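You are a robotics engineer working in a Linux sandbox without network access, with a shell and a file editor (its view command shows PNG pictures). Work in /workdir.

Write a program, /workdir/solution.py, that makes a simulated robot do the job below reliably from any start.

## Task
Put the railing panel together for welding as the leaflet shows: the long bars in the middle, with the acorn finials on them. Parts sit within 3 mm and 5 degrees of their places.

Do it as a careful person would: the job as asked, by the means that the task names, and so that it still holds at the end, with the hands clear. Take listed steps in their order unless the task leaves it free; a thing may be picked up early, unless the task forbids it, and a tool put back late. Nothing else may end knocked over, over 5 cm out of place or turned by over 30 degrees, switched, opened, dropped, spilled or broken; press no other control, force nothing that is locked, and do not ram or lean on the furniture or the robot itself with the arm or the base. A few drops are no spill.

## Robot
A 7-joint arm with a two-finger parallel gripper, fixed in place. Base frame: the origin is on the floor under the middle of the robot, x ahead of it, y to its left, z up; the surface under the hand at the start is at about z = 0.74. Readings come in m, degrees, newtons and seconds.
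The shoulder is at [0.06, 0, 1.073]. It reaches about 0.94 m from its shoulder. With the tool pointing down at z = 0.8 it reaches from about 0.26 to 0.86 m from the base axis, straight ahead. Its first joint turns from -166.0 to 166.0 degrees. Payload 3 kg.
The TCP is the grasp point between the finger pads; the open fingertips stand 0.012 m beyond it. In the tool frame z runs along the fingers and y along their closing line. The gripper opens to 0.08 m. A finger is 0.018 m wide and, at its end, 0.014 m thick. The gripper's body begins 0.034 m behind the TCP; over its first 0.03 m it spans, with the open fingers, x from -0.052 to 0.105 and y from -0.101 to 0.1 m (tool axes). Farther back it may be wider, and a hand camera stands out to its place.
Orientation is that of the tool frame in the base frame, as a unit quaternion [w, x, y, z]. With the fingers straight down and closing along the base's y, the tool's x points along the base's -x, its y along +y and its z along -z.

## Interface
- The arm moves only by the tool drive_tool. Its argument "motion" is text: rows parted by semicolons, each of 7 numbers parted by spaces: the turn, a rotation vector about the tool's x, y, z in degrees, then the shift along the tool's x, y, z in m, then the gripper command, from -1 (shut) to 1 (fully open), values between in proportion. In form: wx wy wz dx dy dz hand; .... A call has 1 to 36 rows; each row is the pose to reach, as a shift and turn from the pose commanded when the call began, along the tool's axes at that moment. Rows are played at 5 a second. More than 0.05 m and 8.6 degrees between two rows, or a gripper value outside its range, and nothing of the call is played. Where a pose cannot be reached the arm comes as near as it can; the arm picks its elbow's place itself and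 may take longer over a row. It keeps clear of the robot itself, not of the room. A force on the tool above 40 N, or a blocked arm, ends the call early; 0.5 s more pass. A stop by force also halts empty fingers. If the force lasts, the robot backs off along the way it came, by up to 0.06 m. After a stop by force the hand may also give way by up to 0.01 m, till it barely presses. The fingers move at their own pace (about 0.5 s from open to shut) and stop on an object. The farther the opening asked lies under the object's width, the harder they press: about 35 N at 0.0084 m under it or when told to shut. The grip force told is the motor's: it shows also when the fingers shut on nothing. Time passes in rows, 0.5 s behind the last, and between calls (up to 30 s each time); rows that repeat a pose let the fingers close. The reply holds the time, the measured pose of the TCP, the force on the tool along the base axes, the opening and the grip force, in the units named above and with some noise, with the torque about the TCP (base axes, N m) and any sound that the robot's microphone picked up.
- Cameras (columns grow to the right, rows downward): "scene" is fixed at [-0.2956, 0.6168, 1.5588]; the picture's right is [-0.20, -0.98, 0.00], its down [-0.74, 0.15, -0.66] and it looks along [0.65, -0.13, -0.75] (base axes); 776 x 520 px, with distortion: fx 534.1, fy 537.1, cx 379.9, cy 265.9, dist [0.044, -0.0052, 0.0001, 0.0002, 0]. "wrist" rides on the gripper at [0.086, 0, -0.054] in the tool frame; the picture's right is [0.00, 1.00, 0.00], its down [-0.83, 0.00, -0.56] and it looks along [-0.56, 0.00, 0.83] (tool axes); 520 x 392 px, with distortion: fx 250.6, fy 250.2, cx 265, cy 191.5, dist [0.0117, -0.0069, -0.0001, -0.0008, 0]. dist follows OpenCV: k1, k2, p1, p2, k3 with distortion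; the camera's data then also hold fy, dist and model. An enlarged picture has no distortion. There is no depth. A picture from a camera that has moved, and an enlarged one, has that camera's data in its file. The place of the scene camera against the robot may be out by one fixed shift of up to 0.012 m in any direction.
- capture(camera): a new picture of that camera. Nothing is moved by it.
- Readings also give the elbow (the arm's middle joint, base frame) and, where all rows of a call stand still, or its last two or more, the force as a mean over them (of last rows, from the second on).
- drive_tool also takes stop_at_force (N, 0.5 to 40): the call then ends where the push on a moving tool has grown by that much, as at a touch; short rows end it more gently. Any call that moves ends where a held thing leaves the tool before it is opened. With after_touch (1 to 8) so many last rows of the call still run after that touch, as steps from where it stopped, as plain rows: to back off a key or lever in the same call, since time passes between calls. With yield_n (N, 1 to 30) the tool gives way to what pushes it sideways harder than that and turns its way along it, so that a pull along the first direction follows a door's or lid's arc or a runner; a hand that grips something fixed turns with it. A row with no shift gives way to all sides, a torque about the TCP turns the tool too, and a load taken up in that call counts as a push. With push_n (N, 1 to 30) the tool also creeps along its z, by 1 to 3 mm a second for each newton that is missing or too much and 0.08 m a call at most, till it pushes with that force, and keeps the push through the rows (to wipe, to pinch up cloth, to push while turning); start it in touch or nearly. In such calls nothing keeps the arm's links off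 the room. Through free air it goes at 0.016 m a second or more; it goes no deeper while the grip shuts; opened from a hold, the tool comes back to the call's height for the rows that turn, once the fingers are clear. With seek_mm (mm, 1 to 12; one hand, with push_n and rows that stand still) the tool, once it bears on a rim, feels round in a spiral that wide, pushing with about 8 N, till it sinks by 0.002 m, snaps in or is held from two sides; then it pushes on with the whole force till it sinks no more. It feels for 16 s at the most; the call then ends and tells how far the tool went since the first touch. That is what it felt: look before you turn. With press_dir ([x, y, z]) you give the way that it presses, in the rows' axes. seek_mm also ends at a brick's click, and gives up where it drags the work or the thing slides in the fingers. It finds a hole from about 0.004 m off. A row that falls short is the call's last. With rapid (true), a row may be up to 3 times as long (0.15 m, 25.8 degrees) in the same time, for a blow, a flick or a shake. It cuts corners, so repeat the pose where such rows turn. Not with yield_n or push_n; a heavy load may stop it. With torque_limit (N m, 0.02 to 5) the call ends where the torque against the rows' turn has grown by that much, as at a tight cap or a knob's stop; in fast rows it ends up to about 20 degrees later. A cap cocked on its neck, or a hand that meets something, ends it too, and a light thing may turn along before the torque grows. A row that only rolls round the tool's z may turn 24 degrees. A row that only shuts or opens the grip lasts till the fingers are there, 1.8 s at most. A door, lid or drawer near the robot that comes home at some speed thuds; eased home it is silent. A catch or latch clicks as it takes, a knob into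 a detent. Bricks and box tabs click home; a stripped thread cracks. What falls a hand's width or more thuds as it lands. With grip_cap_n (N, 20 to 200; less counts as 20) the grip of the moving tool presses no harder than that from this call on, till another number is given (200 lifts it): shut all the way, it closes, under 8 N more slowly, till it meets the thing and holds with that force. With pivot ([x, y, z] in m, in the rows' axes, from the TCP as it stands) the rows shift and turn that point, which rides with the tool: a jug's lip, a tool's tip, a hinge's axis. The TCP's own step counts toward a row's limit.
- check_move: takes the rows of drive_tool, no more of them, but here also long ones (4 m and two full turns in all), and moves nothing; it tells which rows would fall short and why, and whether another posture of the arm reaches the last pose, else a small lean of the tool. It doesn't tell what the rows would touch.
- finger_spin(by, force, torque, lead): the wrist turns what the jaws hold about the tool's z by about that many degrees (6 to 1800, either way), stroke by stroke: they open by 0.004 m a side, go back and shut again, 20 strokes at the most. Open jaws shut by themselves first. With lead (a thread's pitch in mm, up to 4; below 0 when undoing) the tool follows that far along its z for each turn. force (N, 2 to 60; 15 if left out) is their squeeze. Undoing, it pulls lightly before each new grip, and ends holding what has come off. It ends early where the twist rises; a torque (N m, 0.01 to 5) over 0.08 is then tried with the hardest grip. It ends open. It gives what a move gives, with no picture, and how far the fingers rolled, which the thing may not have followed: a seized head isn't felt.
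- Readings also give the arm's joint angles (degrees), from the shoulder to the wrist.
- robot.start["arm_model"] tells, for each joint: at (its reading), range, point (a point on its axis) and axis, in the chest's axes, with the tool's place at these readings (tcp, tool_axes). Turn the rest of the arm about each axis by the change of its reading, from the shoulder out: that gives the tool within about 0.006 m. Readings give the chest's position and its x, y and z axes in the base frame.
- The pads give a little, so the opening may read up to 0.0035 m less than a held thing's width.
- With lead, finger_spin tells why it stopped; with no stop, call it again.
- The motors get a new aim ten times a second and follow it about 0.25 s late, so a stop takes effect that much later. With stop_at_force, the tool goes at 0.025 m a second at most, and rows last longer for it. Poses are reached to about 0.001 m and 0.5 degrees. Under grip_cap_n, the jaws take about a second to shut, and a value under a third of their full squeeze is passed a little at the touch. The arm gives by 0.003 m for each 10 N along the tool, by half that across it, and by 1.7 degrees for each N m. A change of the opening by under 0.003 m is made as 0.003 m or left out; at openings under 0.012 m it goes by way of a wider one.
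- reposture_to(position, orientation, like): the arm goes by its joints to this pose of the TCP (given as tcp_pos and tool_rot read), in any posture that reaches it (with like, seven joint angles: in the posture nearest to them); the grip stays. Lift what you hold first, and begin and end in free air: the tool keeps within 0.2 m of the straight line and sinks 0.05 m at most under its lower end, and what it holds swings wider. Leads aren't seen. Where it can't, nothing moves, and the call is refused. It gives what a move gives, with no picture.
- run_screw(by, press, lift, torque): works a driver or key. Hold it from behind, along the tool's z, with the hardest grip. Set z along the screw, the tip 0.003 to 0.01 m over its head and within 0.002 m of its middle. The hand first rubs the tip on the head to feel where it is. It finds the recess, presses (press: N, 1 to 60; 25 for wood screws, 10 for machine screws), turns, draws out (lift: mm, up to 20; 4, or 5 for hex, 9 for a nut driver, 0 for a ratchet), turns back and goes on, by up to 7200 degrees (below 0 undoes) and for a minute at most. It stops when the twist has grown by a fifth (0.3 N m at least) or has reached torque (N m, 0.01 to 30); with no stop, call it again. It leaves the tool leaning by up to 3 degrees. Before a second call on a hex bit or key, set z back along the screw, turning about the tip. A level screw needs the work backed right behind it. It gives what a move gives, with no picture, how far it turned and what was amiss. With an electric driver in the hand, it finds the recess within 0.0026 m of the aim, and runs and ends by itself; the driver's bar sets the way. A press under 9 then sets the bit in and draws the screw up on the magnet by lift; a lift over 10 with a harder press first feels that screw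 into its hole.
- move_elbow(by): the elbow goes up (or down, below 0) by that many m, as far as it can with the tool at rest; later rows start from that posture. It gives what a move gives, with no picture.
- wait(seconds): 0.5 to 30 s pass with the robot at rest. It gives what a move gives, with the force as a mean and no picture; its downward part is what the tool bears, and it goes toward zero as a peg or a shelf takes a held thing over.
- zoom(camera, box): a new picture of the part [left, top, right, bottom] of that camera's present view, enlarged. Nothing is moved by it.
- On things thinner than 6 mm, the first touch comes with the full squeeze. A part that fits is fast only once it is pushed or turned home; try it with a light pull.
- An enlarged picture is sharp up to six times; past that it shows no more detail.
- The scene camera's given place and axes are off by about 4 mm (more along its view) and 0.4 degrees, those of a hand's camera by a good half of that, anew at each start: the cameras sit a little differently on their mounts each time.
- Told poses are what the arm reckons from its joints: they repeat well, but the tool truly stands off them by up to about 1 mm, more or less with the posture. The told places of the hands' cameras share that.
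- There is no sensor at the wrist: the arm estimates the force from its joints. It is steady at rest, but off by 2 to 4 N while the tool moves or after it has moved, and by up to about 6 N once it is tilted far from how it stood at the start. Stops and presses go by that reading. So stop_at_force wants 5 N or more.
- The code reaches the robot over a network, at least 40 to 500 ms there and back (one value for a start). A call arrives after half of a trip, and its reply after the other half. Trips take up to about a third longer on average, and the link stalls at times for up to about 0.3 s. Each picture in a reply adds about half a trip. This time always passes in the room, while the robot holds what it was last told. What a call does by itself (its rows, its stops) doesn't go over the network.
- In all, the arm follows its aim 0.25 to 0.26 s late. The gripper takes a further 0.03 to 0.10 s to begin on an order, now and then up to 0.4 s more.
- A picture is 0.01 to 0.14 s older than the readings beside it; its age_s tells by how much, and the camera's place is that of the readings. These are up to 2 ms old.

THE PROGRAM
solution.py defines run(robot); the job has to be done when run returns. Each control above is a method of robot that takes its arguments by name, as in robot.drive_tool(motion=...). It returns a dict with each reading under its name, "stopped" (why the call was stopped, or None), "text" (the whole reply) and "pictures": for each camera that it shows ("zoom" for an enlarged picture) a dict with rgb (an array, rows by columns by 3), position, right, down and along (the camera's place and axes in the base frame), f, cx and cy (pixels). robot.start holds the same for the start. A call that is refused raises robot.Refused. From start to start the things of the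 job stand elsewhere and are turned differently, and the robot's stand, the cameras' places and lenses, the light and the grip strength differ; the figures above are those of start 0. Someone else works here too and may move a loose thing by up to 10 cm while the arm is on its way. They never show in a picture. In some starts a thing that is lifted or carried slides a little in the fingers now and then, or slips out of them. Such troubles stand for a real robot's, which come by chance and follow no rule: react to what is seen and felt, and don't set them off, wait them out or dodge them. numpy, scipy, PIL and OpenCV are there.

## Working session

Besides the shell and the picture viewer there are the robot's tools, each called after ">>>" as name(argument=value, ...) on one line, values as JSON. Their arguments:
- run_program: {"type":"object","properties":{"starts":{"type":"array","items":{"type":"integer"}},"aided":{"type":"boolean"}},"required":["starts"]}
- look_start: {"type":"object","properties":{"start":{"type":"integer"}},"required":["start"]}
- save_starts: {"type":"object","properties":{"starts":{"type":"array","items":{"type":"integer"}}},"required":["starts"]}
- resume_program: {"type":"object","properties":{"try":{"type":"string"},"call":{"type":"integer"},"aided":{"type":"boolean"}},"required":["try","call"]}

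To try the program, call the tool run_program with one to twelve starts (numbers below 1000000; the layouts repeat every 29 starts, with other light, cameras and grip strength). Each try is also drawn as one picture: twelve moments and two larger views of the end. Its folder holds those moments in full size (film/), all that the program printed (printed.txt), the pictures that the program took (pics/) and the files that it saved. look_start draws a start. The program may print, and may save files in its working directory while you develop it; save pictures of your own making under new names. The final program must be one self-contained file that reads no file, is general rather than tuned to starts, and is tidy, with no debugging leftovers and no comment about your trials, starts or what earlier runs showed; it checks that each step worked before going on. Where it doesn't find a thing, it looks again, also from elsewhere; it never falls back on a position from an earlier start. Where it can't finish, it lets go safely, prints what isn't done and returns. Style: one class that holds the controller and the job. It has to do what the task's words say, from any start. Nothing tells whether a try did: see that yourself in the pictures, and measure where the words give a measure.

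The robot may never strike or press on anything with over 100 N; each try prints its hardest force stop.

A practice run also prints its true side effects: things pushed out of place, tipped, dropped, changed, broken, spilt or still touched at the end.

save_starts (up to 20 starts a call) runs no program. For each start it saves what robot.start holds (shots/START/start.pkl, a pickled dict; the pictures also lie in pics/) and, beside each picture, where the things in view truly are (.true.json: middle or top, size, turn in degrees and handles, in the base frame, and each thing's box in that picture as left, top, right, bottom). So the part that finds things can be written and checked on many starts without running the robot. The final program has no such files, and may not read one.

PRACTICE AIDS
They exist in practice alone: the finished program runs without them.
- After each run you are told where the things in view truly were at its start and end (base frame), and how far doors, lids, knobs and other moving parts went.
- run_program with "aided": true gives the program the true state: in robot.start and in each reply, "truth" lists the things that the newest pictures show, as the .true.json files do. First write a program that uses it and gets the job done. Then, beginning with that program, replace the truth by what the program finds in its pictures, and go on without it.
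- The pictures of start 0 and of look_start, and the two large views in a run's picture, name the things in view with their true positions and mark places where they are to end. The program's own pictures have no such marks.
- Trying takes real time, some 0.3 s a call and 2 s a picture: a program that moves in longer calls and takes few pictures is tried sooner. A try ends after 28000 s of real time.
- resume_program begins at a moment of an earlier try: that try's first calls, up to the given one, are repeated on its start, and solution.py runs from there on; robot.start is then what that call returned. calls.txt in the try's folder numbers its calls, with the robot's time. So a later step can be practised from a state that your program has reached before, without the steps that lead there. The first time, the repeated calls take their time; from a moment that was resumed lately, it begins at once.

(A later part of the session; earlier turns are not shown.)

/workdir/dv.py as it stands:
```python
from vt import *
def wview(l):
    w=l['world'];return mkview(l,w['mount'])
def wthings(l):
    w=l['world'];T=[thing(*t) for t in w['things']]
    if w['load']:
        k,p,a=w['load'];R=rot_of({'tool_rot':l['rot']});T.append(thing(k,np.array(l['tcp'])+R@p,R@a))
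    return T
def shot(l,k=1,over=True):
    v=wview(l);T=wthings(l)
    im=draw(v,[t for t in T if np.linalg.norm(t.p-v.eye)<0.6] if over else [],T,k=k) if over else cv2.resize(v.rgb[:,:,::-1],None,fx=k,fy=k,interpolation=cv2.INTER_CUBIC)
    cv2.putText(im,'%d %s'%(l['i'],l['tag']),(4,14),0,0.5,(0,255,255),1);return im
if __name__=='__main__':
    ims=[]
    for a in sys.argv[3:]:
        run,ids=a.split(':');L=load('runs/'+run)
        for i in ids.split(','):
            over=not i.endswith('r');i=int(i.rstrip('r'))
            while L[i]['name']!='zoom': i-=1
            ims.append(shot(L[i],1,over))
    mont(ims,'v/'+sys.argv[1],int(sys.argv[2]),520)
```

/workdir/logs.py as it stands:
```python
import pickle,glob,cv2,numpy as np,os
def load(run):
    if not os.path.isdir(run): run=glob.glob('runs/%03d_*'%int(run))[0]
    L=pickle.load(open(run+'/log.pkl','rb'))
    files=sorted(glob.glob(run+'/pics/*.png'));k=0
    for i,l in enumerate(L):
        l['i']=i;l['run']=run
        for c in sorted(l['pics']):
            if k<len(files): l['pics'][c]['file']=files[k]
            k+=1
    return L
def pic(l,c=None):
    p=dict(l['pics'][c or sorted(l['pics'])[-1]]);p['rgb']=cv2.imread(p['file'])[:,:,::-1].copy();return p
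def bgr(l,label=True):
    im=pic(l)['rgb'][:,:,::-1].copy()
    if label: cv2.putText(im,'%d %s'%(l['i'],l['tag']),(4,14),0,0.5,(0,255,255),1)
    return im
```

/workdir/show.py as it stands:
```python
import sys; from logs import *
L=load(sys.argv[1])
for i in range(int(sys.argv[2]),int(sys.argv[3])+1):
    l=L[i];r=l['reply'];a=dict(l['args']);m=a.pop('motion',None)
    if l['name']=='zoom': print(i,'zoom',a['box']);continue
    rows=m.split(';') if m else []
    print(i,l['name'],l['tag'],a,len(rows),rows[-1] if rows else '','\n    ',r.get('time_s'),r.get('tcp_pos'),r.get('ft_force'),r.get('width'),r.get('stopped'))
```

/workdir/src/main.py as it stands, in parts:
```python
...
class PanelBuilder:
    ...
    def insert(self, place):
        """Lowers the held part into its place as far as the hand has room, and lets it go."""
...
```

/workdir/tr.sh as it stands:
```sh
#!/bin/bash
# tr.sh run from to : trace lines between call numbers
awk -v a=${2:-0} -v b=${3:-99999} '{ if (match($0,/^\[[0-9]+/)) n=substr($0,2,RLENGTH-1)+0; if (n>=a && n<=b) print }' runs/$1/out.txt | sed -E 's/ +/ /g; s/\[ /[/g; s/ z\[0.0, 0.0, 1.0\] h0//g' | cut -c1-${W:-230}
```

```bash
cd /workdir && for s in 0 1 2 3 4 5; do echo "--- $s"; grep -n -B1 "Setback\|STOP" runs/009_start$s/out.txt | grep -v "^--" | sed -E 's/ +/ /g; s/^[0-9]+[-:]//' | cut -c1-150 | grep -v "pick acorn\|pick sleeve .409\|acorn finial is not where\|sleeve is not where" | head -34; done
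```

```text
--- 0
[345 679s] feel True [0.5 0.2 0.4] [1.5, 0.6, -1.7]
Setback: the rail sits askew in the fingers.
Setback: the base is not to be seen.
Setback: the base is not to be seen.
Setback: the base is not to be seen.
Setback: the rail slipped out of the fingers.
[431 859s] load [-3. -0.2 -2.2] [-0.3 1.7 0.2] 0.83
Setback: the hand has no room to set the rail in.
--- 1
[119 251s] feel True [-0.2 -0.2 -0.3] [-0.6, -0.2, -1.1]
Setback: the short bar slipped out of the fingers.
[356 705s] feel True [-0. 0.3 -0.4] [-0.5, -0.3, 0.5]
Setback: the rail slipped out of the fingers.
[402 798s] feel True [ 0.2 0.5 -0.3] [0.2, -1.0, -0.8]
Setback: the rail slipped out of the fingers.
[435 870s] feel True [-0.2 0.3 -0.3] [0.6, 0.0, -2.1]
Setback: the rail sits askew in the fingers.
Setback: the base is not to be seen.
[551 1339s] pick rail [390.4 594.3 749.1] z[0.0, 0.0, 1.0] h151 att [-29.1 0. -0. ] grip [ 0. 0. 10.] rel [ 1.1 0. -0. ] 0.003 0.005
Setback: the rail is not where it was.
[579 1400s] pick rail [395.2 603.6 749.4] z[0.0, 0.0, 1.0] h146 att [-33.8 0. -0. ] grip [ 0. 0. 10.] rel [ 0.4 0. -0. ] 0.003 0.005
Setback: the rail is not where it was.
--- 2
--- 3
[442 892s] STOP None [161.6, -8.3, -39.3, 126.3, -29.5, 66.8, -67.4] [-1.4, 0.2, 2.3]
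Setback: the arm was stopped on its way.
--- 4
[435 865s] STOP None [-46.6, -22.0, 162.7, 91.1, -16.7, 70.4, -79.9] [-0.7, -0.2, -0.3]
Setback: the arm was stopped on its way.
--- 5
[252 447s] base [-0. -0.6 0. ] -0.02 tips [-0.3 0.7 0. ] [0.89, 0.4, 0.74, 0.75, 0.74]
Setback: the rail slipped out of the fingers.
[284 514s] feel True [-0.1 0.2 -0. ] [0.8, -0.3, 3.7]
Setback: the rail slipped out of the fingers.
[382 721s] ===== rail 0.0
Setback: the hand cannot get at the rail.
[396 768s] ===== rail 0.0
Setback: the hand cannot get at the rail.
[410 820s] ===== rail 0.0
Setback: the hand cannot get at the rail.
[431 888s] ===== rail 0.0
Setback: the hand cannot get at the rail.
[445 934s] ===== rail 0.0
Setback: the hand cannot get at the rail.
[459 985s] ===== rail 0.0
Setback: the hand cannot get at the rail.
```

```bash
cd /workdir && ./tr.sh 009_start0 336 440; python show.py runs/009_start1 119 124 | cut -c1-170; python show.py runs/009_start1 356 361 | cut -c1-170;python show.py runs/009_start1 402 407 | cut -c1-170;  python show.py runs/009_start5 250 255 | cut -c1-170; python show.py runs/009_start5 284 289 | cut -c1-170
```

```text
[337 662s] feel True [0.3 0.2 -0.4] [1.9, 1.5, 2.5]
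[339 664s] gripped 0.0298 [0.76, 0.69]
[341 670s] base [-0. 0.4 0.5] 0.06 tips [0.7 -0.6 0. ] [0.84, 0.67, 0.62, 0.7, 0.0]
[343 673s] load [0.4 -0.8 -0.6] [-0.1 -0.1 -0.1] 0.72
[343 673s] release [143.9 0.1 0.1] 0.003 0.0056
[345 679s] feel True [0.5 0.2 0.4] [1.5, 0.6, -1.7]
Setback: the rail sits askew in the fingers.
Setback: the base is not to be seen.
Setback: the base is not to be seen.
Setback: the base is not to be seen.
Setback: the rail slipped out of the fingers.
[411 827s] study [275. 792.2 765.2] ['acorn finial [275. 792. 765.3]'] [0.71]
[415 832s] study [153. 945. 755.5] [] []
[419 840s] study [517. 680.8 764.9] ['acorn finial [516.8 680.9 764.8]'] [0.75]
[419 840s] survey cpu 91 missing {} ['leaflet', 'tray', 'rack'] base [475.7 408.9 740.5] z[0.0, 0.0, 1.0] h144
 ball 341 629; ball 483 634; rail 375 556; acorn 275 792; acorn 517 681
[419 840s] ===== rail 0.0
[419 840s] pick rail [375.2 556.2 749.3] z[0.0, 0.0, 1.0] h162 att [-36.3 0. -0. ] grip [0. 0. 10.] rel [-36.2 0. -0. ] 0.003 0.005
[425 849s] feel True [-0.4 0.6 0.1] [2.4, 1.2, 0.7]
[427 852s] gripped 0.0298 [0.54, 0.53]
[429 856s] base [-0. -0.1 0. ] 0.01 tips [-0. -0.3 0. ] [0.74, 0.0, 0.79, 0.73, 0.84]
[431 859s] load [-3. -0.2 -2.2] [-0.3 1.7 0.2] 0.83
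Setback: the hand has no room to set the rail in.
[431 859s] set down rail [394.5 285.9 748. ] z[0.0, 0.0, 1.0] h131
[431 859s] set down rail [394.5 285.9 748. ] z[0.0, 0.0, 1.0] h-49
[431 859s] set down rail [650. 5.3 748. ] z[0.0, 0.0, 1.0] h136
[434 867s] load [0.7 0.7 -0.3] [-0.5 0.3 0.1] 0.74
[437 874s] feel False [0.3 0.5 2.3] [0.4, 1.3, -2.1]
Not done: rail, ball finial, ball finial, acorn finial, acorn finial
[440 880s] end real 1069 cpu 95
119 drive_tool pick {'stop_at_force': 9} 8  0.08594 0.02865 -0.02865 -0.00056 -0.00028 0.03288 -0.20000 
     250.8 [0.1991, 0.5583, 0.8845] [-0.6, -0.2, -1.1] 0.032 None
120 drive_tool pick {} 1 0.00000 0.00000 0.00000 0.00000 0.00000 0.00000 -1.00000 
     252.0 [0.1991, 0.5583, 0.8846] [-0.6, -0.2, -1.1] 0.016 None
121 drive_tool pick {} 4  0.00000 0.00000 0.00000 0.00000 0.00000 -0.03500 -1.00000 
     253.4 [0.1994, 0.558, 0.9192] [0.1, -0.8, 0.1] 0.0 stopped in row 4: the held thing left the tool; the commanded pose is now the measured one
122 drive_tool recover {} 1 0.00000 0.00000 0.00000 0.00000 0.00000 0.00000 0.00000 
     254.6 [0.1992, 0.558, 0.9191] [0.3, -0.6, 0.0] 0.0402 None
123 drive_tool recover {} 4  0.00000 0.00000 0.00000 0.00006 -0.00024 -0.03000 0.00000 
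     256.2 [0.1989, 0.5579, 0.9493] [0.1, -0.8, -0.2] 0.0402 None
124 drive_tool sweep {} 13  -7.80445 21.21818 37.62280 0.27016 0.03855 -0.12218 0.00000 
     259.6 [0.4693, 0.518, 1.0716] [0.8, -0.7, -0.8] 0.0402 None
356 drive_tool pick {'stop_at_force': 9} 5  0.04011 -0.01427 0.07555 0.00399 0.00011 0.01809 0.15000 
     704.8 [0.8354, 0.2214, 0.758] [-0.5, -0.3, 0.5] 0.0456 None
357 drive_tool pick {} 1 0.00000 0.00000 0.00000 0.00000 0.00000 0.00000 -1.00000 
     706.5 [0.8354, 0.2211, 0.758] [-0.4, -0.4, 0.5] 0.03 None
358 drive_tool pick {} 4  0.00000 0.00000 0.00000 -0.00906 0.00000 -0.03381 -1.00000 
     708.2 [0.8358, 0.2213, 0.7936] [1.7, -0.4, -0.3] 0.0 stopped in row 4: the held thing left the tool; the commanded pose is now the measured one
359 drive_tool recover {} 1 0.00000 0.00000 0.00000 0.00000 0.00000 0.00000 0.00000 
     709.3 [0.8358, 0.2214, 0.7935] [1.8, -0.5, -0.3] 0.0402 None
360 drive_tool recover {} 4  0.00000 0.00000 0.00000 -0.00774 0.00004 -0.02899 0.00000 
     710.9 [0.8357, 0.2211, 0.8236] [-0.6, 0.5, -0.3] 0.0402 None
361 drive_tool sweep {} 21  6.07055 27.67993 -97.96848 0.21869 0.22731 -0.31494 0.00000 
     716.0 [0.4714, 0.2843, 1.071] [0.7, -1.3, 0.1] 0.0402 None
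402 drive_tool pick {'stop_at_force': 9} 5  -0.00588 0.04008 0.09556 0.00005 -0.00012 0.01654 0.15000 
     797.5 [0.5399, 0.1454, 0.7588] [0.2, -1.0, -0.8] 0.046 None
403 drive_tool pick {} 1 0.00000 0.00000 0.00000 0.00000 0.00000 0.00000 -1.00000 
     799.2 [0.5397, 0.1453, 0.7589] [-0.1, -0.9, -0.9] 0.03 None
404 drive_tool pick {} 4  0.00000 0.00000 0.00000 0.00000 0.00000 -0.03500 -1.00000 
     800.7 [0.5397, 0.1448, 0.7938] [0.5, -0.5, -0.8] 0.0 stopped in row 4: the held thing left the tool; the commanded pose is now the measured one
405 drive_tool recover {} 1 0.00000 0.00000 0.00000 0.00000 0.00000 0.00000 0.00000 
     801.9 [0.5398, 0.1448, 0.794] [0.7, -0.5, -0.5] 0.0402 None
406 drive_tool recover {} 4  0.00000 0.00000 0.00000 -0.00002 0.00017 -0.03000 0.00000 
     803.5 [0.5394, 0.1447, 0.8241] [-0.6, -0.5, 0.1] 0.0402 None
407 drive_tool sweep {} 15  5.87508 21.65800 -28.77503 -0.30075 -0.03899 -0.24763 0.00000 
     807.3 [0.4919, 0.4441, 1.0713] [0.9, -0.9, 0.0] 0.0402 None
250 drive_tool pick {} 4  0.00000 0.00000 0.00000 0.00000 0.00000 -0.03500 -1.00000 
     441.2 [0.561, 0.1981, 0.7915] [-2.3, 0.7, -3.1] 0.0297 None
251 drive_tool line_up {} 23  0.09317 -0.03837 -110.09551 0.03021 0.37542 -0.25338 -1.00000 
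     446.6 [0.3746, 0.5255, 1.0443] [-1.0, -0.2, -2.1] 0.0297 None
252 zoom [0, 0, 520, 392]
253 drive_tool line_up {} 10  -0.07942 0.03271 -0.09148 0.00025 0.14006 0.07968 -1.00000 
     449.7 [0.2758, 0.4263, 0.9647] [0.1, -0.1, 2.5] 0.0 stopped in row 10: the held thing left the tool; the commanded pose is now the measured one
254 drive_tool recover {} 1 0.00000 0.00000 0.00000 0.00000 0.00000 0.00000 0.00000 
     450.7 [0.2761, 0.4264, 0.9646] [-0.1, 0.2, 2.7] 0.04 None
255 drive_tool recover {} 4  0.00000 0.00000 0.00000 0.00003 -0.00008 -0.03000 0.00000 
     452.2 [0.276, 0.4263, 0.9947] [1.7, -0.5, -0.9] 0.04 None
284 drive_tool pick {'stop_at_force': 9} 5  -0.00928 0.02710 -0.06077 -0.00013 0.00002 0.01647 0.15000 
     513.6 [0.538, 0.3386, 0.7566] [0.8, -0.3, 3.7] 0.0461 None
285 drive_tool pick {} 1 0.00000 0.00000 0.00000 0.00000 0.00000 0.00000 -1.00000 
     515.4 [0.538, 0.3386, 0.7567] [0.8, 0.1, 3.6] 0.0297 None
286 drive_tool pick {} 4  0.00000 0.00000 0.00000 0.00000 0.00000 -0.03500 -1.00000 
     516.7 [0.5382, 0.3382, 0.7917] [0.6, 1.3, 0.8] 0.0 stopped in row 4: the held thing left the tool; the commanded pose is now the measured one
287 drive_tool recover {} 1 0.00000 0.00000 0.00000 0.00000 0.00000 0.00000 0.00000 
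     517.8 [0.5382, 0.3384, 0.7917] [1.1, 1.7, 0.5] 0.04 None
288 drive_tool recover {} 4  0.00000 0.00000 0.00000 -0.00006 -0.00002 -0.03000 0.00000 
     519.2 [0.5384, 0.3387, 0.822] [-1.5, 0.1, -0.2] 0.04 None
289 drive_tool sweep {} 21  20.78762 14.92219 -107.61910 0.11226 0.19184 -0.24773 0.00000 
     524.1 [0.3313, 0.4196, 1.0696] [-2.8, 1.0, 1.3] 0.04 None
```

```bash
cd /workdir && python - <<'E'
import re,glob,numpy as np
for f in sorted(glob.glob('runs/00[89]_start*/out.txt')):
    kind=None
    for l in open(f):
        m=re.search(r'pick (\w+ ?[a-z]*) \[',l)
        if m: kind=m.group(1)
        m=re.search(r'load \[(.*?)\] \[(.*?)\] (\S+)',l)
        if m:
            a,b=(np.array(m.group(i).split(),float) for i in (1,2))
            if np.abs(a).max()>1.8 or np.abs(b).max()>3: print(f[5:15],l.split(']')[0],kind,a,b,m.group(3))
        if 'slipped' in l: print(f[5:15],l.strip())
E
python - <<'E'
import sys; sys.path.insert(0,'/workdir')
from logs import *
L=load('/workdir/runs/009_start1')
for i in (120,121,357,358,403,404): print(L[i]['reply']['text'][:700],'\n')
E
```

```text
008_start0 [94 243s long bar [ 2.4 -0.4  0.5] [-0.1  2.3 -0. ] 0.64
008_start0 [100 249s long bar [-6.6 -0.5  1.9] [ 0.2 -0.9 -0. ] 0.85
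008_start0 [136 335s short bar [-2.8 -0.8  1.8] [0.1 1.  0. ] 0.85
008_start0 [153 375s short bar [-3.6 -0.6  1. ] [ 0.3  1.1 -0. ] 0.78
008_start0 Setback: the sleeve slipped out of the fingers.
008_start0 [256 577s sleeve [ 2.2 -0.4 -1.4] [ 0.1 -0.6  0. ] 0.76
008_start0 Setback: the sleeve slipped out of the fingers.
008_start1 [46 120s long bar [-3.9  0.3  2.1] [-0.2  0.5  0. ] 0.82
008_start1 [62 152s long bar [-4.   0.2  2.3] [0.  0.8 0. ] 0.82
008_start1 [79 187s short bar [-2.4  0.   1.5] [-0.3  0.6  0. ] 0.72
008_start1 [94 220s short bar [-3.3 -0.5  2.7] [0.1 0.7 0. ] 0.75
008_start1 [218 465s rail [ 0.1 -0.1 -3.3] [-0.3 -4.7 -0. ] 0.3
008_start1 [348 761s ring [-5.6  0.3 -0.4] [ 0.1 -0.3 -0. ] 0.91
008_start1 [368 798s ring [-0.8 -0.9 -1. ] [ 0.6  7.1 -0. ] 0.64
008_start3 [78 197s long bar [-5.5 -0.2  2.6] [-0.2  0.6  0. ] 0.83
008_start3 [99 239s long bar [-5.  -0.2  2.3] [ 0.   0.4 -0. ] 0.75
008_start3 [118 280s short bar [-4.1 -0.1  2.1] [ 0.   0.5 -0. ] 0.8
008_start3 [136 318s short bar [-6.2 -0.2  2.8] [ 0.1  1.2 -0. ] 0.78
008_start3 Setback: the sleeve slipped out of the fingers.
008_start3 Setback: the sleeve slipped out of the fingers.
009_start0 [84 176s long bar [-2.5  0.6  0.8] [-0.1  0.6  0. ] 0.81
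009_start0 [103 211s long bar [-2.4 -0.1  2.2] [-0.   0.5  0. ] 0.82
009_start0 [143 282s short bar [-1.9  0.4  1.9] [-0.   0.4  0. ] 0.78
009_start0 [326 642s rail [-1.   0.1  4.5] [-0.  -4.9 -0. ] 0.75
009_start0 Setback: the rail slipped out of the fingers.
009_start0 [431 859s rail [-3.  -0.2 -2.2] [-0.3  1.7  0.2] 0.83
009_start1 [86 190s long bar [-2.9  0.9  2.5] [-0.2  0.5  0. ] 0.8
009_start1 [105 224s long bar [-4.5  0.4  2.7] [-0.   0.6  0. ] 0.85
009_start1 Setback: the short bar slipped out of the fingers.
009_start1 [157 325s short bar [-2.4  0.2  1.9] [-0.1  1.1 -0. ] 0.71
009_start1 [178 362s short bar [-2.1  0.3  2.4] [-0.1  1.  -0. ] 0.74
009_start1 [321 629s ring [-1.4  0.8  2. ] [-0.   0.1  0. ] 0.91
009_start1 Setback: the rail slipped out of the fingers.
009_start1 Setback: the rail slipped out of the fingers.
009_start1 [546 1332s rail [-3.9  0.2  7.7] [-0.1  0.3  0.1] 0.76
009_start2 [106 194s long bar [-3.5 -0.1  2. ] [-0.3  0.3 -0. ] 0.77
009_start2 [125 221s long bar [-2.8  0.1  2.2] [-0.3  0.3 -0. ] 0.76
009_start2 [145 249s short bar [-3.2  0.4  2.4] [-0.4  0.7 -0. ] 0.75
009_start3 [84 176s long bar [-2.9 -0.6  2.9] [0.1 0.6 0. ] 0.8
009_start3 [104 214s long bar [-2.9 -0.1  3.8] [-0.1  0.7 -0. ] 0.82
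009_start3 [124 254s short bar [-2.5  0.2  2.7] [-0.2  0.5  0. ] 0.84
009_start3 [144 291s short bar [-2.8  0.2  2.8] [-0.   0.9 -0. ] 0.83
009_start3 [328 661s rail [-1.1  0.3  2.8] [-0.  -0.5  0. ] 0.82
009_start4 [84 178s long bar [-3.5 -0.5  3.7] [-0.1  1.3 -0. ] 0.81
009_start4 [104 216s long bar [-2.7 -0.7  3.1] [-0.1  0.9 -0. ] 0.81
009_start4 [124 257s short bar [-2.5 -0.6  2.6] [-0.   0.7 -0. ] 0.77
009_start4 [144 295s short bar [-2.5 -0.1  2.2] [-0.1  1.   0. ] 0.79
009_start4 [165 333s sleeve [ 2.1 -0.  -0.5] [-0.1 -0.1 -0. ] 0.72
009_start5 [85 170s long bar [-2.3  0.3  0.4] [-0.2  0.2  0. ] 0.85
009_start5 Setback: the rail slipped out of the fingers.
009_start5 Setback: the rail slipped out of the fingers.
time_s: 252.0
tcp_pos: [0.1991, 0.5583, 0.8846]
tool_rot: [-0.004, 1.0, -0.001, 0.001]
ft_force: [-0.6, -0.2, -1.1]
mean force: [-0.65, -0.26, -1.25]
torque: [0.07, -0.09, -0.09]
width: 0.016
finger_force: 21.1
joint angles: [36.3, 25.8, 40.2, 121.2, -25.4, 41.0, -86.7]
elbow: [0.1851, 0.158, 1.3298]
joints allow a turn about the tool's z of: [260.0, -140.0]
chest position: [-0.0001, 0.0001, 1.0731]
chest axes: [[1.0, 0.0, 0.0], [0.0, 1.0, 0.0], [0.0, 0.0, 1.0]] 

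time_s: 253.4
tcp_pos: [0.1994, 0.558, 0.9192]
tool_rot: [-0.004, 1.0, -0.001, 0.001]
ft_force: [0.1, -0.8, 0.1]
torque: [0.21, 0.05, -0.07]
width: 0.0
finger_force: 16.2
joint angles: [33.9, 21.8, 43.2, 121.0, -21.4, 44.3, -89.4]
elbow: [0.1722, 0.1431, 1.3442]
joints allow a turn about the tool's z of: [220.0, -140.0]
chest position: [-0.0001, 0.0001, 1.0731]
chest axes: [[1.0, 0.0, 0.0], [0.0, 1.0, 0.0], [0.0, 0.0, 1.0]]
stopped in row 4: the held thing left the tool; the commanded pose is now the measured one 

time_s: 706.5
tcp_pos: [0.8354, 0.2211, 0.758]
tool_rot: [0.126, -0.239, 0.962, 0.032]
ft_force: [-0.4, -0.4, 0.5]
mean force: [-0.42, -0.4, 0.35]
torque: [-0.02, -0.02, 0.11]
width: 0.03
finger_force: 20.7
joint angles: [5.3, 68.2, 15.5, 63.1, -16.5, 36.1, -6.2]
elbow: [0.3789, 0.052, 1.1171]
joints allow a turn about the tool's z of: [140.0, -220.0]
chest position: [-0.0001, 0.0001, 1.0731]
chest axes: [[1.0, 0.0, 0.0], [0.0, 1.0, 0.0], [0.0, 0.0, 1.0]] 

time_s: 708.2
tcp_pos: [0.8358, 0.2213, 0.7936]
tool_rot: [0.126, -0.239, 0.962, 0.032]
ft_force: [1.7, -0.4, -0.3]
torque: [0.07, 0.2, 0.0]
width: 0.0
finger_force: 16.5
joint angles: [4.8, 63.7, 16.0, 66.0, -16.1, 37.6, -6.1]
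elbow: [0.375, 0.049, 1.142]
joints allow a turn about the tool's z of: [140.0, -220.0]
chest position: [-0.0001, 0.0001, 1.0731]
chest axes: [[1.0, 0.0, 0.0], [0.0, 1.0, 0.0], [0.0, 0.0, 1.0]]
stopped in row 4: the held thing left the tool; the commanded pose is now the measured one 

time_s: 799.2
tcp_pos: [0.5397, 0.1453, 0.7589]
tool_rot: [-0.001, 0.804, -0.595, -0.001]
ft_force: [-0.1, -0.9, -0.9]
mean force: [0.04, -0.93, -0.79]
torque: [-0.05, -0.1, 0.09]
width: 0.03
finger_force: 21.1
joint angles: [-1.1, 30.1, 14.5, 133.8, -22.8, 18.3, -73.7]
elbow: [0.2882, 0.0161, 1.3057]
joints allow a turn about the tool's z of: [250.0, -160.0]
chest position: [-0.0001, 0.0001, 1.0731]
chest axes: [[1.0, 0.0, 0.0], [0.0, 1.0, 0.0], [0.0, 0.0, 1.0]] 

time_s: 800.7
tcp_pos: [0.5397, 0.1448, 0.7938]
tool_rot: [0.002, 0.802, -0.598, -0.002]
ft_force: [0.5, -0.5, -0.8]
torque: [0.07, -0.04, 0.07]
width: 0.0
finger_force: 17.1
joint angles: [-4.0, 24.7, 18.0, 135.4, -19.6, 22.4, -75.8]
elbow: [0.265, 0.0111, 1.3269]
joints allow a turn about the tool's z of: [250.0, -160.0]
chest position: [-0.0001, 0.0001, 1.0731]
chest axes: [[1.0, 0.0, 0.0], [0.0, 1.0, 0.0], [0.0, 0.0, 1.0]]
stopped in row 4: the held thing left the tool; the commanded pose is now the measured one 
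```

```bash
cd /workdir && python - <<'E'
from logs import *
import numpy as np
for run,a,b in (('009_start3',400,446),('009_start4',417,440)):
    L=load('runs/'+run)
    for i in range(a,b):
        r=L[i]['reply']
        if L[i]['name']!='zoom': 
            p=np.array(r['tcp_pos']);print(i,L[i]['name'][:6],L[i]['tag'],'b%.0f r%.2f z%.2f'%(np.degrees(np.arctan2(p[1],p[0]-.06)),np.hypot(p[0]-.06,p[1]),p[2]),np.round(r['joint angles']).astype(int).tolist(),r['elbow'][2])
for s in range(6):
    L=load('runs/009_start%d'%s);J=np.array([l['reply']['joint angles'] for l in L if 'joint angles' in l['reply']]);print(s,J.min(0),J.max(0),sum(l['name']=='move_elbow' for l in L))
print([ (j['range']) for j in L[0]['reply']['arm_model']['joints']] if 'joints' in L[0]['reply']['arm_model'] else L[0]['reply']['arm_model'])
E
```

```text
401 drive_ pick b54 r0.64 z0.88 [45, 38, 12, 90, -9, 68, -1] 1.273
402 drive_ pick b54 r0.64 z0.84 [45, 42, 11, 90, -10, 64, 0] 1.2519
404 drive_ recover b54 r0.64 z0.84 [45, 42, 11, 90, -10, 64, 0] 1.2519
405 drive_ recover b54 r0.64 z0.87 [45, 40, 12, 90, -9, 66, -1] 1.265
406 drive_ sweep b48 r0.66 z1.07 [36, 22, 21, 90, -31, 74, -72] 1.336
408 drive_ sweep b26 r0.66 z1.07 [21, 21, 12, 91, -27, 73, -74] 1.338
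410 drive_ sweep b4 r0.66 z1.07 [7, 21, 3, 91, -24, 72, -76] 1.339
412 drive_ sweep b-18 r0.66 z1.07 [-7, 21, -7, 92, -21, 71, -78] 1.3388
414 drive_ sweep b70 r0.66 z1.07 [52, 24, 29, 90, -34, 76, -70] 1.3319
415 drive_ sweep b70 r0.66 z1.07 [52, 24, 29, 90, -34, 76, -70] 1.3319
417 drive_ sweep b92 r0.66 z1.07 [67, 26, 38, 89, -38, 78, -68] 1.3281
419 drive_ sweep b114 r0.66 z1.07 [83, 28, 46, 90, -42, 79, -66] 1.3252
421 drive_ study b81 r0.77 z0.97 [72, 55, 27, 54, -44, 81, -73] 1.193
423 drive_ study b89 r0.76 z0.96 [81, 56, 28, 54, -44, 85, -64] 1.1921
425 drive_ pick b54 r0.64 z0.84 [42, 42, 15, 90, -13, 65, 2] 1.2529
426 drive_ pick b54 r0.64 z0.84 [42, 43, 15, 90, -13, 64, 2] 1.25
428 drive_ recover b54 r0.64 z0.84 [42, 43, 15, 90, -13, 64, 2] 1.25
429 drive_ recover b54 r0.64 z0.87 [41, 40, 16, 90, -12, 67, 1] 1.2629
430 drive_ sweep b31 r0.50 z1.07 [15, -7, 22, 127, -22, 63, -73] 1.3959
432 drive_ sweep b9 r0.50 z1.07 [4, -6, 11, 127, -23, 64, -72] 1.3961
434 drive_ sweep b-13 r0.50 z1.07 [-6, -6, 0, 127, -24, 64, -72] 1.396
436 drive_ sweep b53 r0.50 z1.07 [26, -8, 32, 127, -20, 63, -74] 1.395
438 drive_ sweep b74 r0.50 z1.07 [37, -9, 43, 127, -18, 62, -76] 1.395
440 drive_ sweep b97 r0.50 z1.07 [49, -11, 52, 127, -15, 62, -78] 1.393
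442 drive_ sweep b114 r0.50 z1.07 [162, -8, -39, 126, -30, 67, -67] 1.3951
443 drive_ recover b114 r0.50 z1.07 [162, -8, -39, 126, -29, 67, -68] 1.3949
444 drive_ recover b114 r0.50 z1.10 [161, -10, -38, 124, -29, 71, -68] 1.396
445 drive_ sweep b42 r0.62 z1.07 [104, 28, -65, 102, 3, 65, -92] 1.337
417 drive_ pick b46 r0.75 z0.83 [-115, -57, 151, 72, 28, 58, 3] 1.1851
419 drive_ recover b46 r0.75 z0.83 [-115, -57, 151, 72, 28, 58, 3] 1.1851
420 drive_ recover b46 r0.75 z0.86 [-111, -56, 145, 72, 32, 62, 1] 1.1931
421 drive_ sweep b48 r0.66 z1.07 [-85, -30, 129, 92, 1, 68, -90] 1.3221
423 drive_ sweep b26 r0.66 z1.07 [-103, -32, 123, 92, 5, 69, -93] 1.315
424 move_e sweep b26 r0.66 z1.07 [-117, -25, 143, 92, -8, 69, -85] 1.3312
426 drive_ sweep b4 r0.66 z1.07 [-130, -29, 131, 92, -1, 69, -90] 1.324
428 drive_ sweep b-18 r0.66 z1.07 [-148, -31, 126, 92, 3, 69, -92] 1.319
430 drive_ sweep b70 r0.66 z1.07 [-68, -27, 136, 92, -4, 68, -87] 1.328
431 drive_ sweep b70 r0.66 z1.07 [-68, -27, 136, 92, -4, 68, -87] 1.328
433 drive_ sweep b92 r0.66 z1.07 [-48, -26, 140, 92, -6, 69, -86] 1.329
435 drive_ sweep b113 r0.66 z1.07 [-47, -22, 163, 91, -17, 70, -80] 1.336
436 drive_ recover b113 r0.66 z1.07 [-47, -22, 163, 91, -17, 70, -80] 1.337
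437 drive_ recover b113 r0.66 z1.10 [-46, -21, 162, 88, -16, 74, -81] 1.3399
438 drive_ sweep b32 r0.50 z1.07 [-75, 13, 117, 125, -35, 70, -63] 1.3891
0 [ -28.9  -18.4  -27.8   52.2  -42.4   18.5 -152.4] [ 93.   73.8  59.2 145.2  33.3  98.8  85. ] 2
1 [ -48.3  -25.9  -37.7   51.2  -56.1   18.3 -168.7] [109.5  70.4  73.9 153.   32.   94.8  81.4] 5
2 [  -8.2  -20.3  -20.7   53.1  -38.8   23.9 -157.5] [ 85.9  57.4  56.9 157.7  33.   86.2  72.5] 2
3 [ -11.2  -10.6  -65.4   52.2  -58.7   15.8 -157.9] [161.6  68.   52.4 148.4  46.3 105.8  87.8] 5
4 [-148.3  -62.6  -27.6   50.5  -58.9   15.5 -171.6] [ 85.2  65.3 162.7 155.2  52.4 103.1  94.3] 21
5 [  -7.6  -33.5  -37.6   49.8  -92.2   17.2 -150.3] [ 94.4  66.9  58.1 163.6  30.2  97.6  84.2] 4
{'at': [80.1, -2.13, 1.77, 123.95, 0.08, 58.09, 81.81], 'range': [[-164.0, 164.0], [-99.0, 99.0], [-164.0, 164.0], [6.0, 174.0], [-164.0, 164.0], [-33.0, 179.0], [-209.0, 119.0]], 'point': [[0.06, 0.0, 0.0], [0.06, 0.0, 0.0], [0.058, -0.0116, 0.3158], [0.0696, 0.0701, 0.3188], [0.1221, 0.4361, 0.1865], [0.1221, 0.4361, 0.1865], [0.1346, 0.5234, 0.0796]], 'axis': [[0.0, 0.0, 1.0], [-0.9851, 0.1719, 0.0], [-0.0064, -0.0366, 0.9993], [-0.9899, 0.1415, -0.0011], [0.1208, 0.841, -0.5273], [-0.9898, 0.1422, 0.0], [0.0002, 0.0016, -1.0]], 'slides': [False, False, False, False, False, False, False], 'tcp': [0.1347, 0.5235, -0.0204], 'tool_axes': [[-1.0, -0.0003, -0.0002], [-0.0003, 1.0, 0.0016], [0.0002, 0.0016, -1.0]]}
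```

```bash
cd /workdir && python - <<'E'
from logs import *
import numpy as np
L=load('runs/009_start4');prev=None
for i,l in enumerate(L):
    r=l['reply']
    if 'joint angles' not in r or l['name']=='zoom': continue
    p=np.array(r['tcp_pos']);s=(i,l['name'][:6],l['tag'],'b%.0f r%.2f z%.2f'%(np.degrees(np.arctan2(p[1],p[0]-.06)),np.hypot(p[0]-.06,p[1]),p[2]),np.round(r['joint angles']).astype(int).tolist(),r['elbow'][2])
    if prev and abs(r['joint angles'][2]-prev[4][2])>45: print(prev,'\n',s,'\n')
    prev=s
print(L[1]['reply']['text'][:200]); 
for l in L:
    if l['name']=='move_elbow': print(l['reply']['text'][-300:]);break
E
```

```text
(174, 'drive_', 'pick', 'b84 r0.49 z0.84', [13, 41, 67, 135, -59, 44, -56], 1.2909) 
 (175, 'move_e', 'pick', 'b84 r0.49 z0.84', [69, 16, 14, 139, -8, 26, -90], 1.356) 

(437, 'drive_', 'recover', 'b113 r0.66 z1.10', [-46, -21, 162, 88, -16, 74, -81], 1.3399) 
 (438, 'drive_', 'sweep', 'b32 r0.50 z1.07', [-75, 13, 117, 125, -35, 70, -63], 1.3891) 

(452, 'move_e', 'sweep', 'b119 r0.50 z1.07', [19, 18, 113, 125, -40, 73, -60], 1.383) 
 (454, 'drive_', 'study', 'b45 r0.72 z0.96', [23, 45, 39, 78, -50, 76, -64], 1.2519) 

time_s: 6.1
tcp_pos: [0.3357, 0.5102, 1.0706]
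tool_rot: [0.046, 0.951, -0.243, 0.184]
ft_force: [0.2, 3.0, -0.3]
torque: [-0.23, 0.06, -0.26]
width: 0.0801
finger_force: 0.1
joint angles: [61.0, 7.0, 
, -0.04, 0.02]
width: 0.0317
finger_force: 0.0
joint angles: [61.4, 33.1, 10.9, 84.2, -6.7, 63.4, -106.6]
elbow: [0.1612, 0.218, 1.294]
out of reach, approached as far as the arm can: row 1
chest position: [-0.0001, -0.0, 1.0729]
chest axes: [[1.0, 0.0001, 0.0], [-0.0001, 1.0, 0.0], [0.0, 0.0, 1.0]]
```

```bash
cd /workdir && python - <<'E'
from logs import *
import numpy as np
L=load('runs/009_start4');prev=None
for i,l in enumerate(L):
    r=l['reply']
    if 'joint angles' not in r or l['name']=='zoom': continue
    p=np.array(r['tcp_pos']);s=(i,l['name'][:6],l['tag'],'b%.0f r%.2f z%.2f'%(np.degrees(np.arctan2(p[1],p[0]-.06)),np.hypot(p[0]-.06,p[1]),p[2]),np.round(r['joint angles']).astype(int).tolist(),r['elbow'][2])
    if prev and abs(r['joint angles'][2]-prev[4][2])>22 and i<420: print(prev,'\n',s,'\n')
    prev=s
E
```

```text
(7, 'drive_', 'sweep', 'b-4 r0.58 z1.07', [28, 8, -28, 111, -20, 66, -76], 1.3759) 
 (9, 'drive_', 'sweep', 'b84 r0.58 z1.07', [75, 7, 15, 110, -26, 68, -72], 1.3758) 

(11, 'drive_', 'sweep', 'b106 r0.58 z1.07', [85, 8, 28, 110, -28, 68, -71], 1.3759) 
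 (13, 'drive_', 'calibrate', 'b37 r0.48 z0.99', [43, -2, 3, 134, -35, 58, -59], 1.3921) 

(72, 'drive_', 'study', 'b12 r0.58 z0.96', [22, 17, -5, 113, -23, 60, -58], 1.352) 
 (74, 'drive_', 'pick', 'b74 r0.62 z0.99', [47, 19, 29, 108, -12, 55, -98], 1.3479) 

(91, 'drive_', 'misfit', 'b32 r0.61 z0.98', [16, 32, 20, 87, -11, 86, 2], 1.3019) 
 (93, 'drive_', 'pick', 'b70 r0.71 z0.99', [35, 42, 47, 83, -32, 69, -93], 1.269) 

(93, 'drive_', 'pick', 'b70 r0.71 z0.99', [35, 42, 47, 83, -32, 69, -93], 1.269) 
 (94, 'move_e', 'pick', 'b70 r0.71 z0.99', [61, 33, 11, 84, -7, 63, -107], 1.294) 

(111, 'drive_', 'misfit', 'b38 r0.61 z0.98', [34, 30, 5, 88, -2, 85, 2], 1.306) 
 (113, 'drive_', 'pick', 'b76 r0.58 z0.96', [41, 15, 36, 119, -12, 49, -96], 1.3609) 

(119, 'drive_', 'pick', 'b76 r0.58 z0.92', [44, 19, 33, 121, -15, 44, -94], 1.3479) 
 (120, 'drive_', 'line_up', 'b23 r0.40 z0.93', [14, -11, 10, 154, 3, 37, -151], 1.3991) 

(131, 'drive_', 'misfit', 'b25 r0.62 z0.96', [18, 33, 11, 85, -9, 85, -6], 1.2931) 
 (133, 'drive_', 'pick', 'b72 r0.66 z0.96', [35, 34, 44, 98, -27, 59, -92], 1.3009) 

(172, 'drive_', 'misfit', 'b25 r0.62 z0.96', [-4, 40, 40, 84, -25, 88, 4], 1.2761) 
 (174, 'drive_', 'pick', 'b84 r0.49 z0.84', [13, 41, 67, 135, -59, 44, -56], 1.2909) 

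(174, 'drive_', 'pick', 'b84 r0.49 z0.84', [13, 41, 67, 135, -59, 44, -56], 1.2909) 
 (175, 'move_e', 'pick', 'b84 r0.49 z0.84', [69, 16, 14, 139, -8, 26, -90], 1.356) 

(213, 'drive_', 'misfit', 'b38 r0.61 z0.96', [38, 30, 0, 89, 0, 82, 0], 1.3029) 
 (215, 'drive_', 'pick', 'b48 r0.68 z0.84', [27, 43, 23, 95, -22, 47, -120], 1.253) 

(243, 'drive_', 'pick', 'b17 r0.67 z0.79', [1, 44, 18, 98, -20, 40, -30], 1.2429) 
 (244, 'drive_', 'line_up', 'b37 r0.62 z1.05', [-3, 19, 45, 104, -14, 64, -80], 1.354) 

(265, 'drive_', 'pick', 'b6 r0.63 z0.83', [-12, 36, 18, 108, -16, 39, -20], 1.2839) 
 (266, 'drive_', 'line_up', 'b38 r0.57 z1.00', [-18, 15, 56, 119, -3, 53, -88], 1.367) 

(274, 'drive_', 'insert', 'b38 r0.48 z0.91', [-25, 8, 61, 140, 6, 36, -97], 1.381) 
 (275, 'drive_', 'misfit', 'b41 r0.47 z0.98', [-68, -22, 104, 121, 20, 77, -13], 1.358) 

(278, 'drive_', 'misfit', 'b35 r0.61 z0.98', [-106, -41, 128, 86, 26, 90, -19], 1.277) 
 (279, 'move_e', 'misfit', 'b35 r0.61 z0.98', [-130, -31, 161, 87, 7, 85, -8], 1.3041) 

(279, 'move_e', 'misfit', 'b35 r0.61 z0.98', [-130, -31, 161, 87, 7, 85, -8], 1.3041) 
 (281, 'drive_', 'pick', 'b-3 r0.54 z0.88', [-130, -30, 126, 125, 41, 47, 38], 1.3239) 

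(344, 'drive_', 'misfit', 'b35 r0.61 z1.01', [-110, -37, 133, 84, 21, 92, -16], 1.2919) 
 (345, 'move_e', 'misfit', 'b35 r0.61 z1.01', [-129, -30, 160, 85, 8, 89, -8], 1.3099) 

(400, 'drive_', 'pick', 'b54 r0.69 z0.79', [-94, -55, 142, 90, 42, 50, -164], 1.2009) 
 (401, 'drive_', 'line_up', 'b34 r0.57 z0.97', [-86, -24, 117, 119, 27, 53, -172], 1.3479) 

(401, 'drive_', 'line_up', 'b34 r0.57 z0.97', [-86, -24, 117, 119, 27, 53, -172], 1.3479) 
 (402, 'drive_', 'line_up', 'b34 r0.48 z0.97', [-42, -10, 76, 138, 14, 45, -164], 1.3869) 

(410, 'move_e', 'misfit', 'b37 r0.47 z1.08', [-56, -10, 89, 114, 8, 88, -7], 1.3838) 
 (412, 'drive_', 'misfit', 'b31 r0.61 z1.08', [-107, -42, 118, 76, 28, 103, -24], 1.282) 

(412, 'drive_', 'misfit', 'b31 r0.61 z1.08', [-107, -42, 118, 76, 28, 103, -24], 1.282) 
 (413, 'move_e', 'misfit', 'b31 r0.61 z1.08', [-124, -30, 148, 77, 11, 99, -13], 1.31) 
```

```bash
cd /workdir && ./tr.sh 009_start1 436 446 | head; python dv.py a.png 3 009_start0:342,346,346r 009_start1:444,444r 009_start0:245
```

```text
(no output)
```

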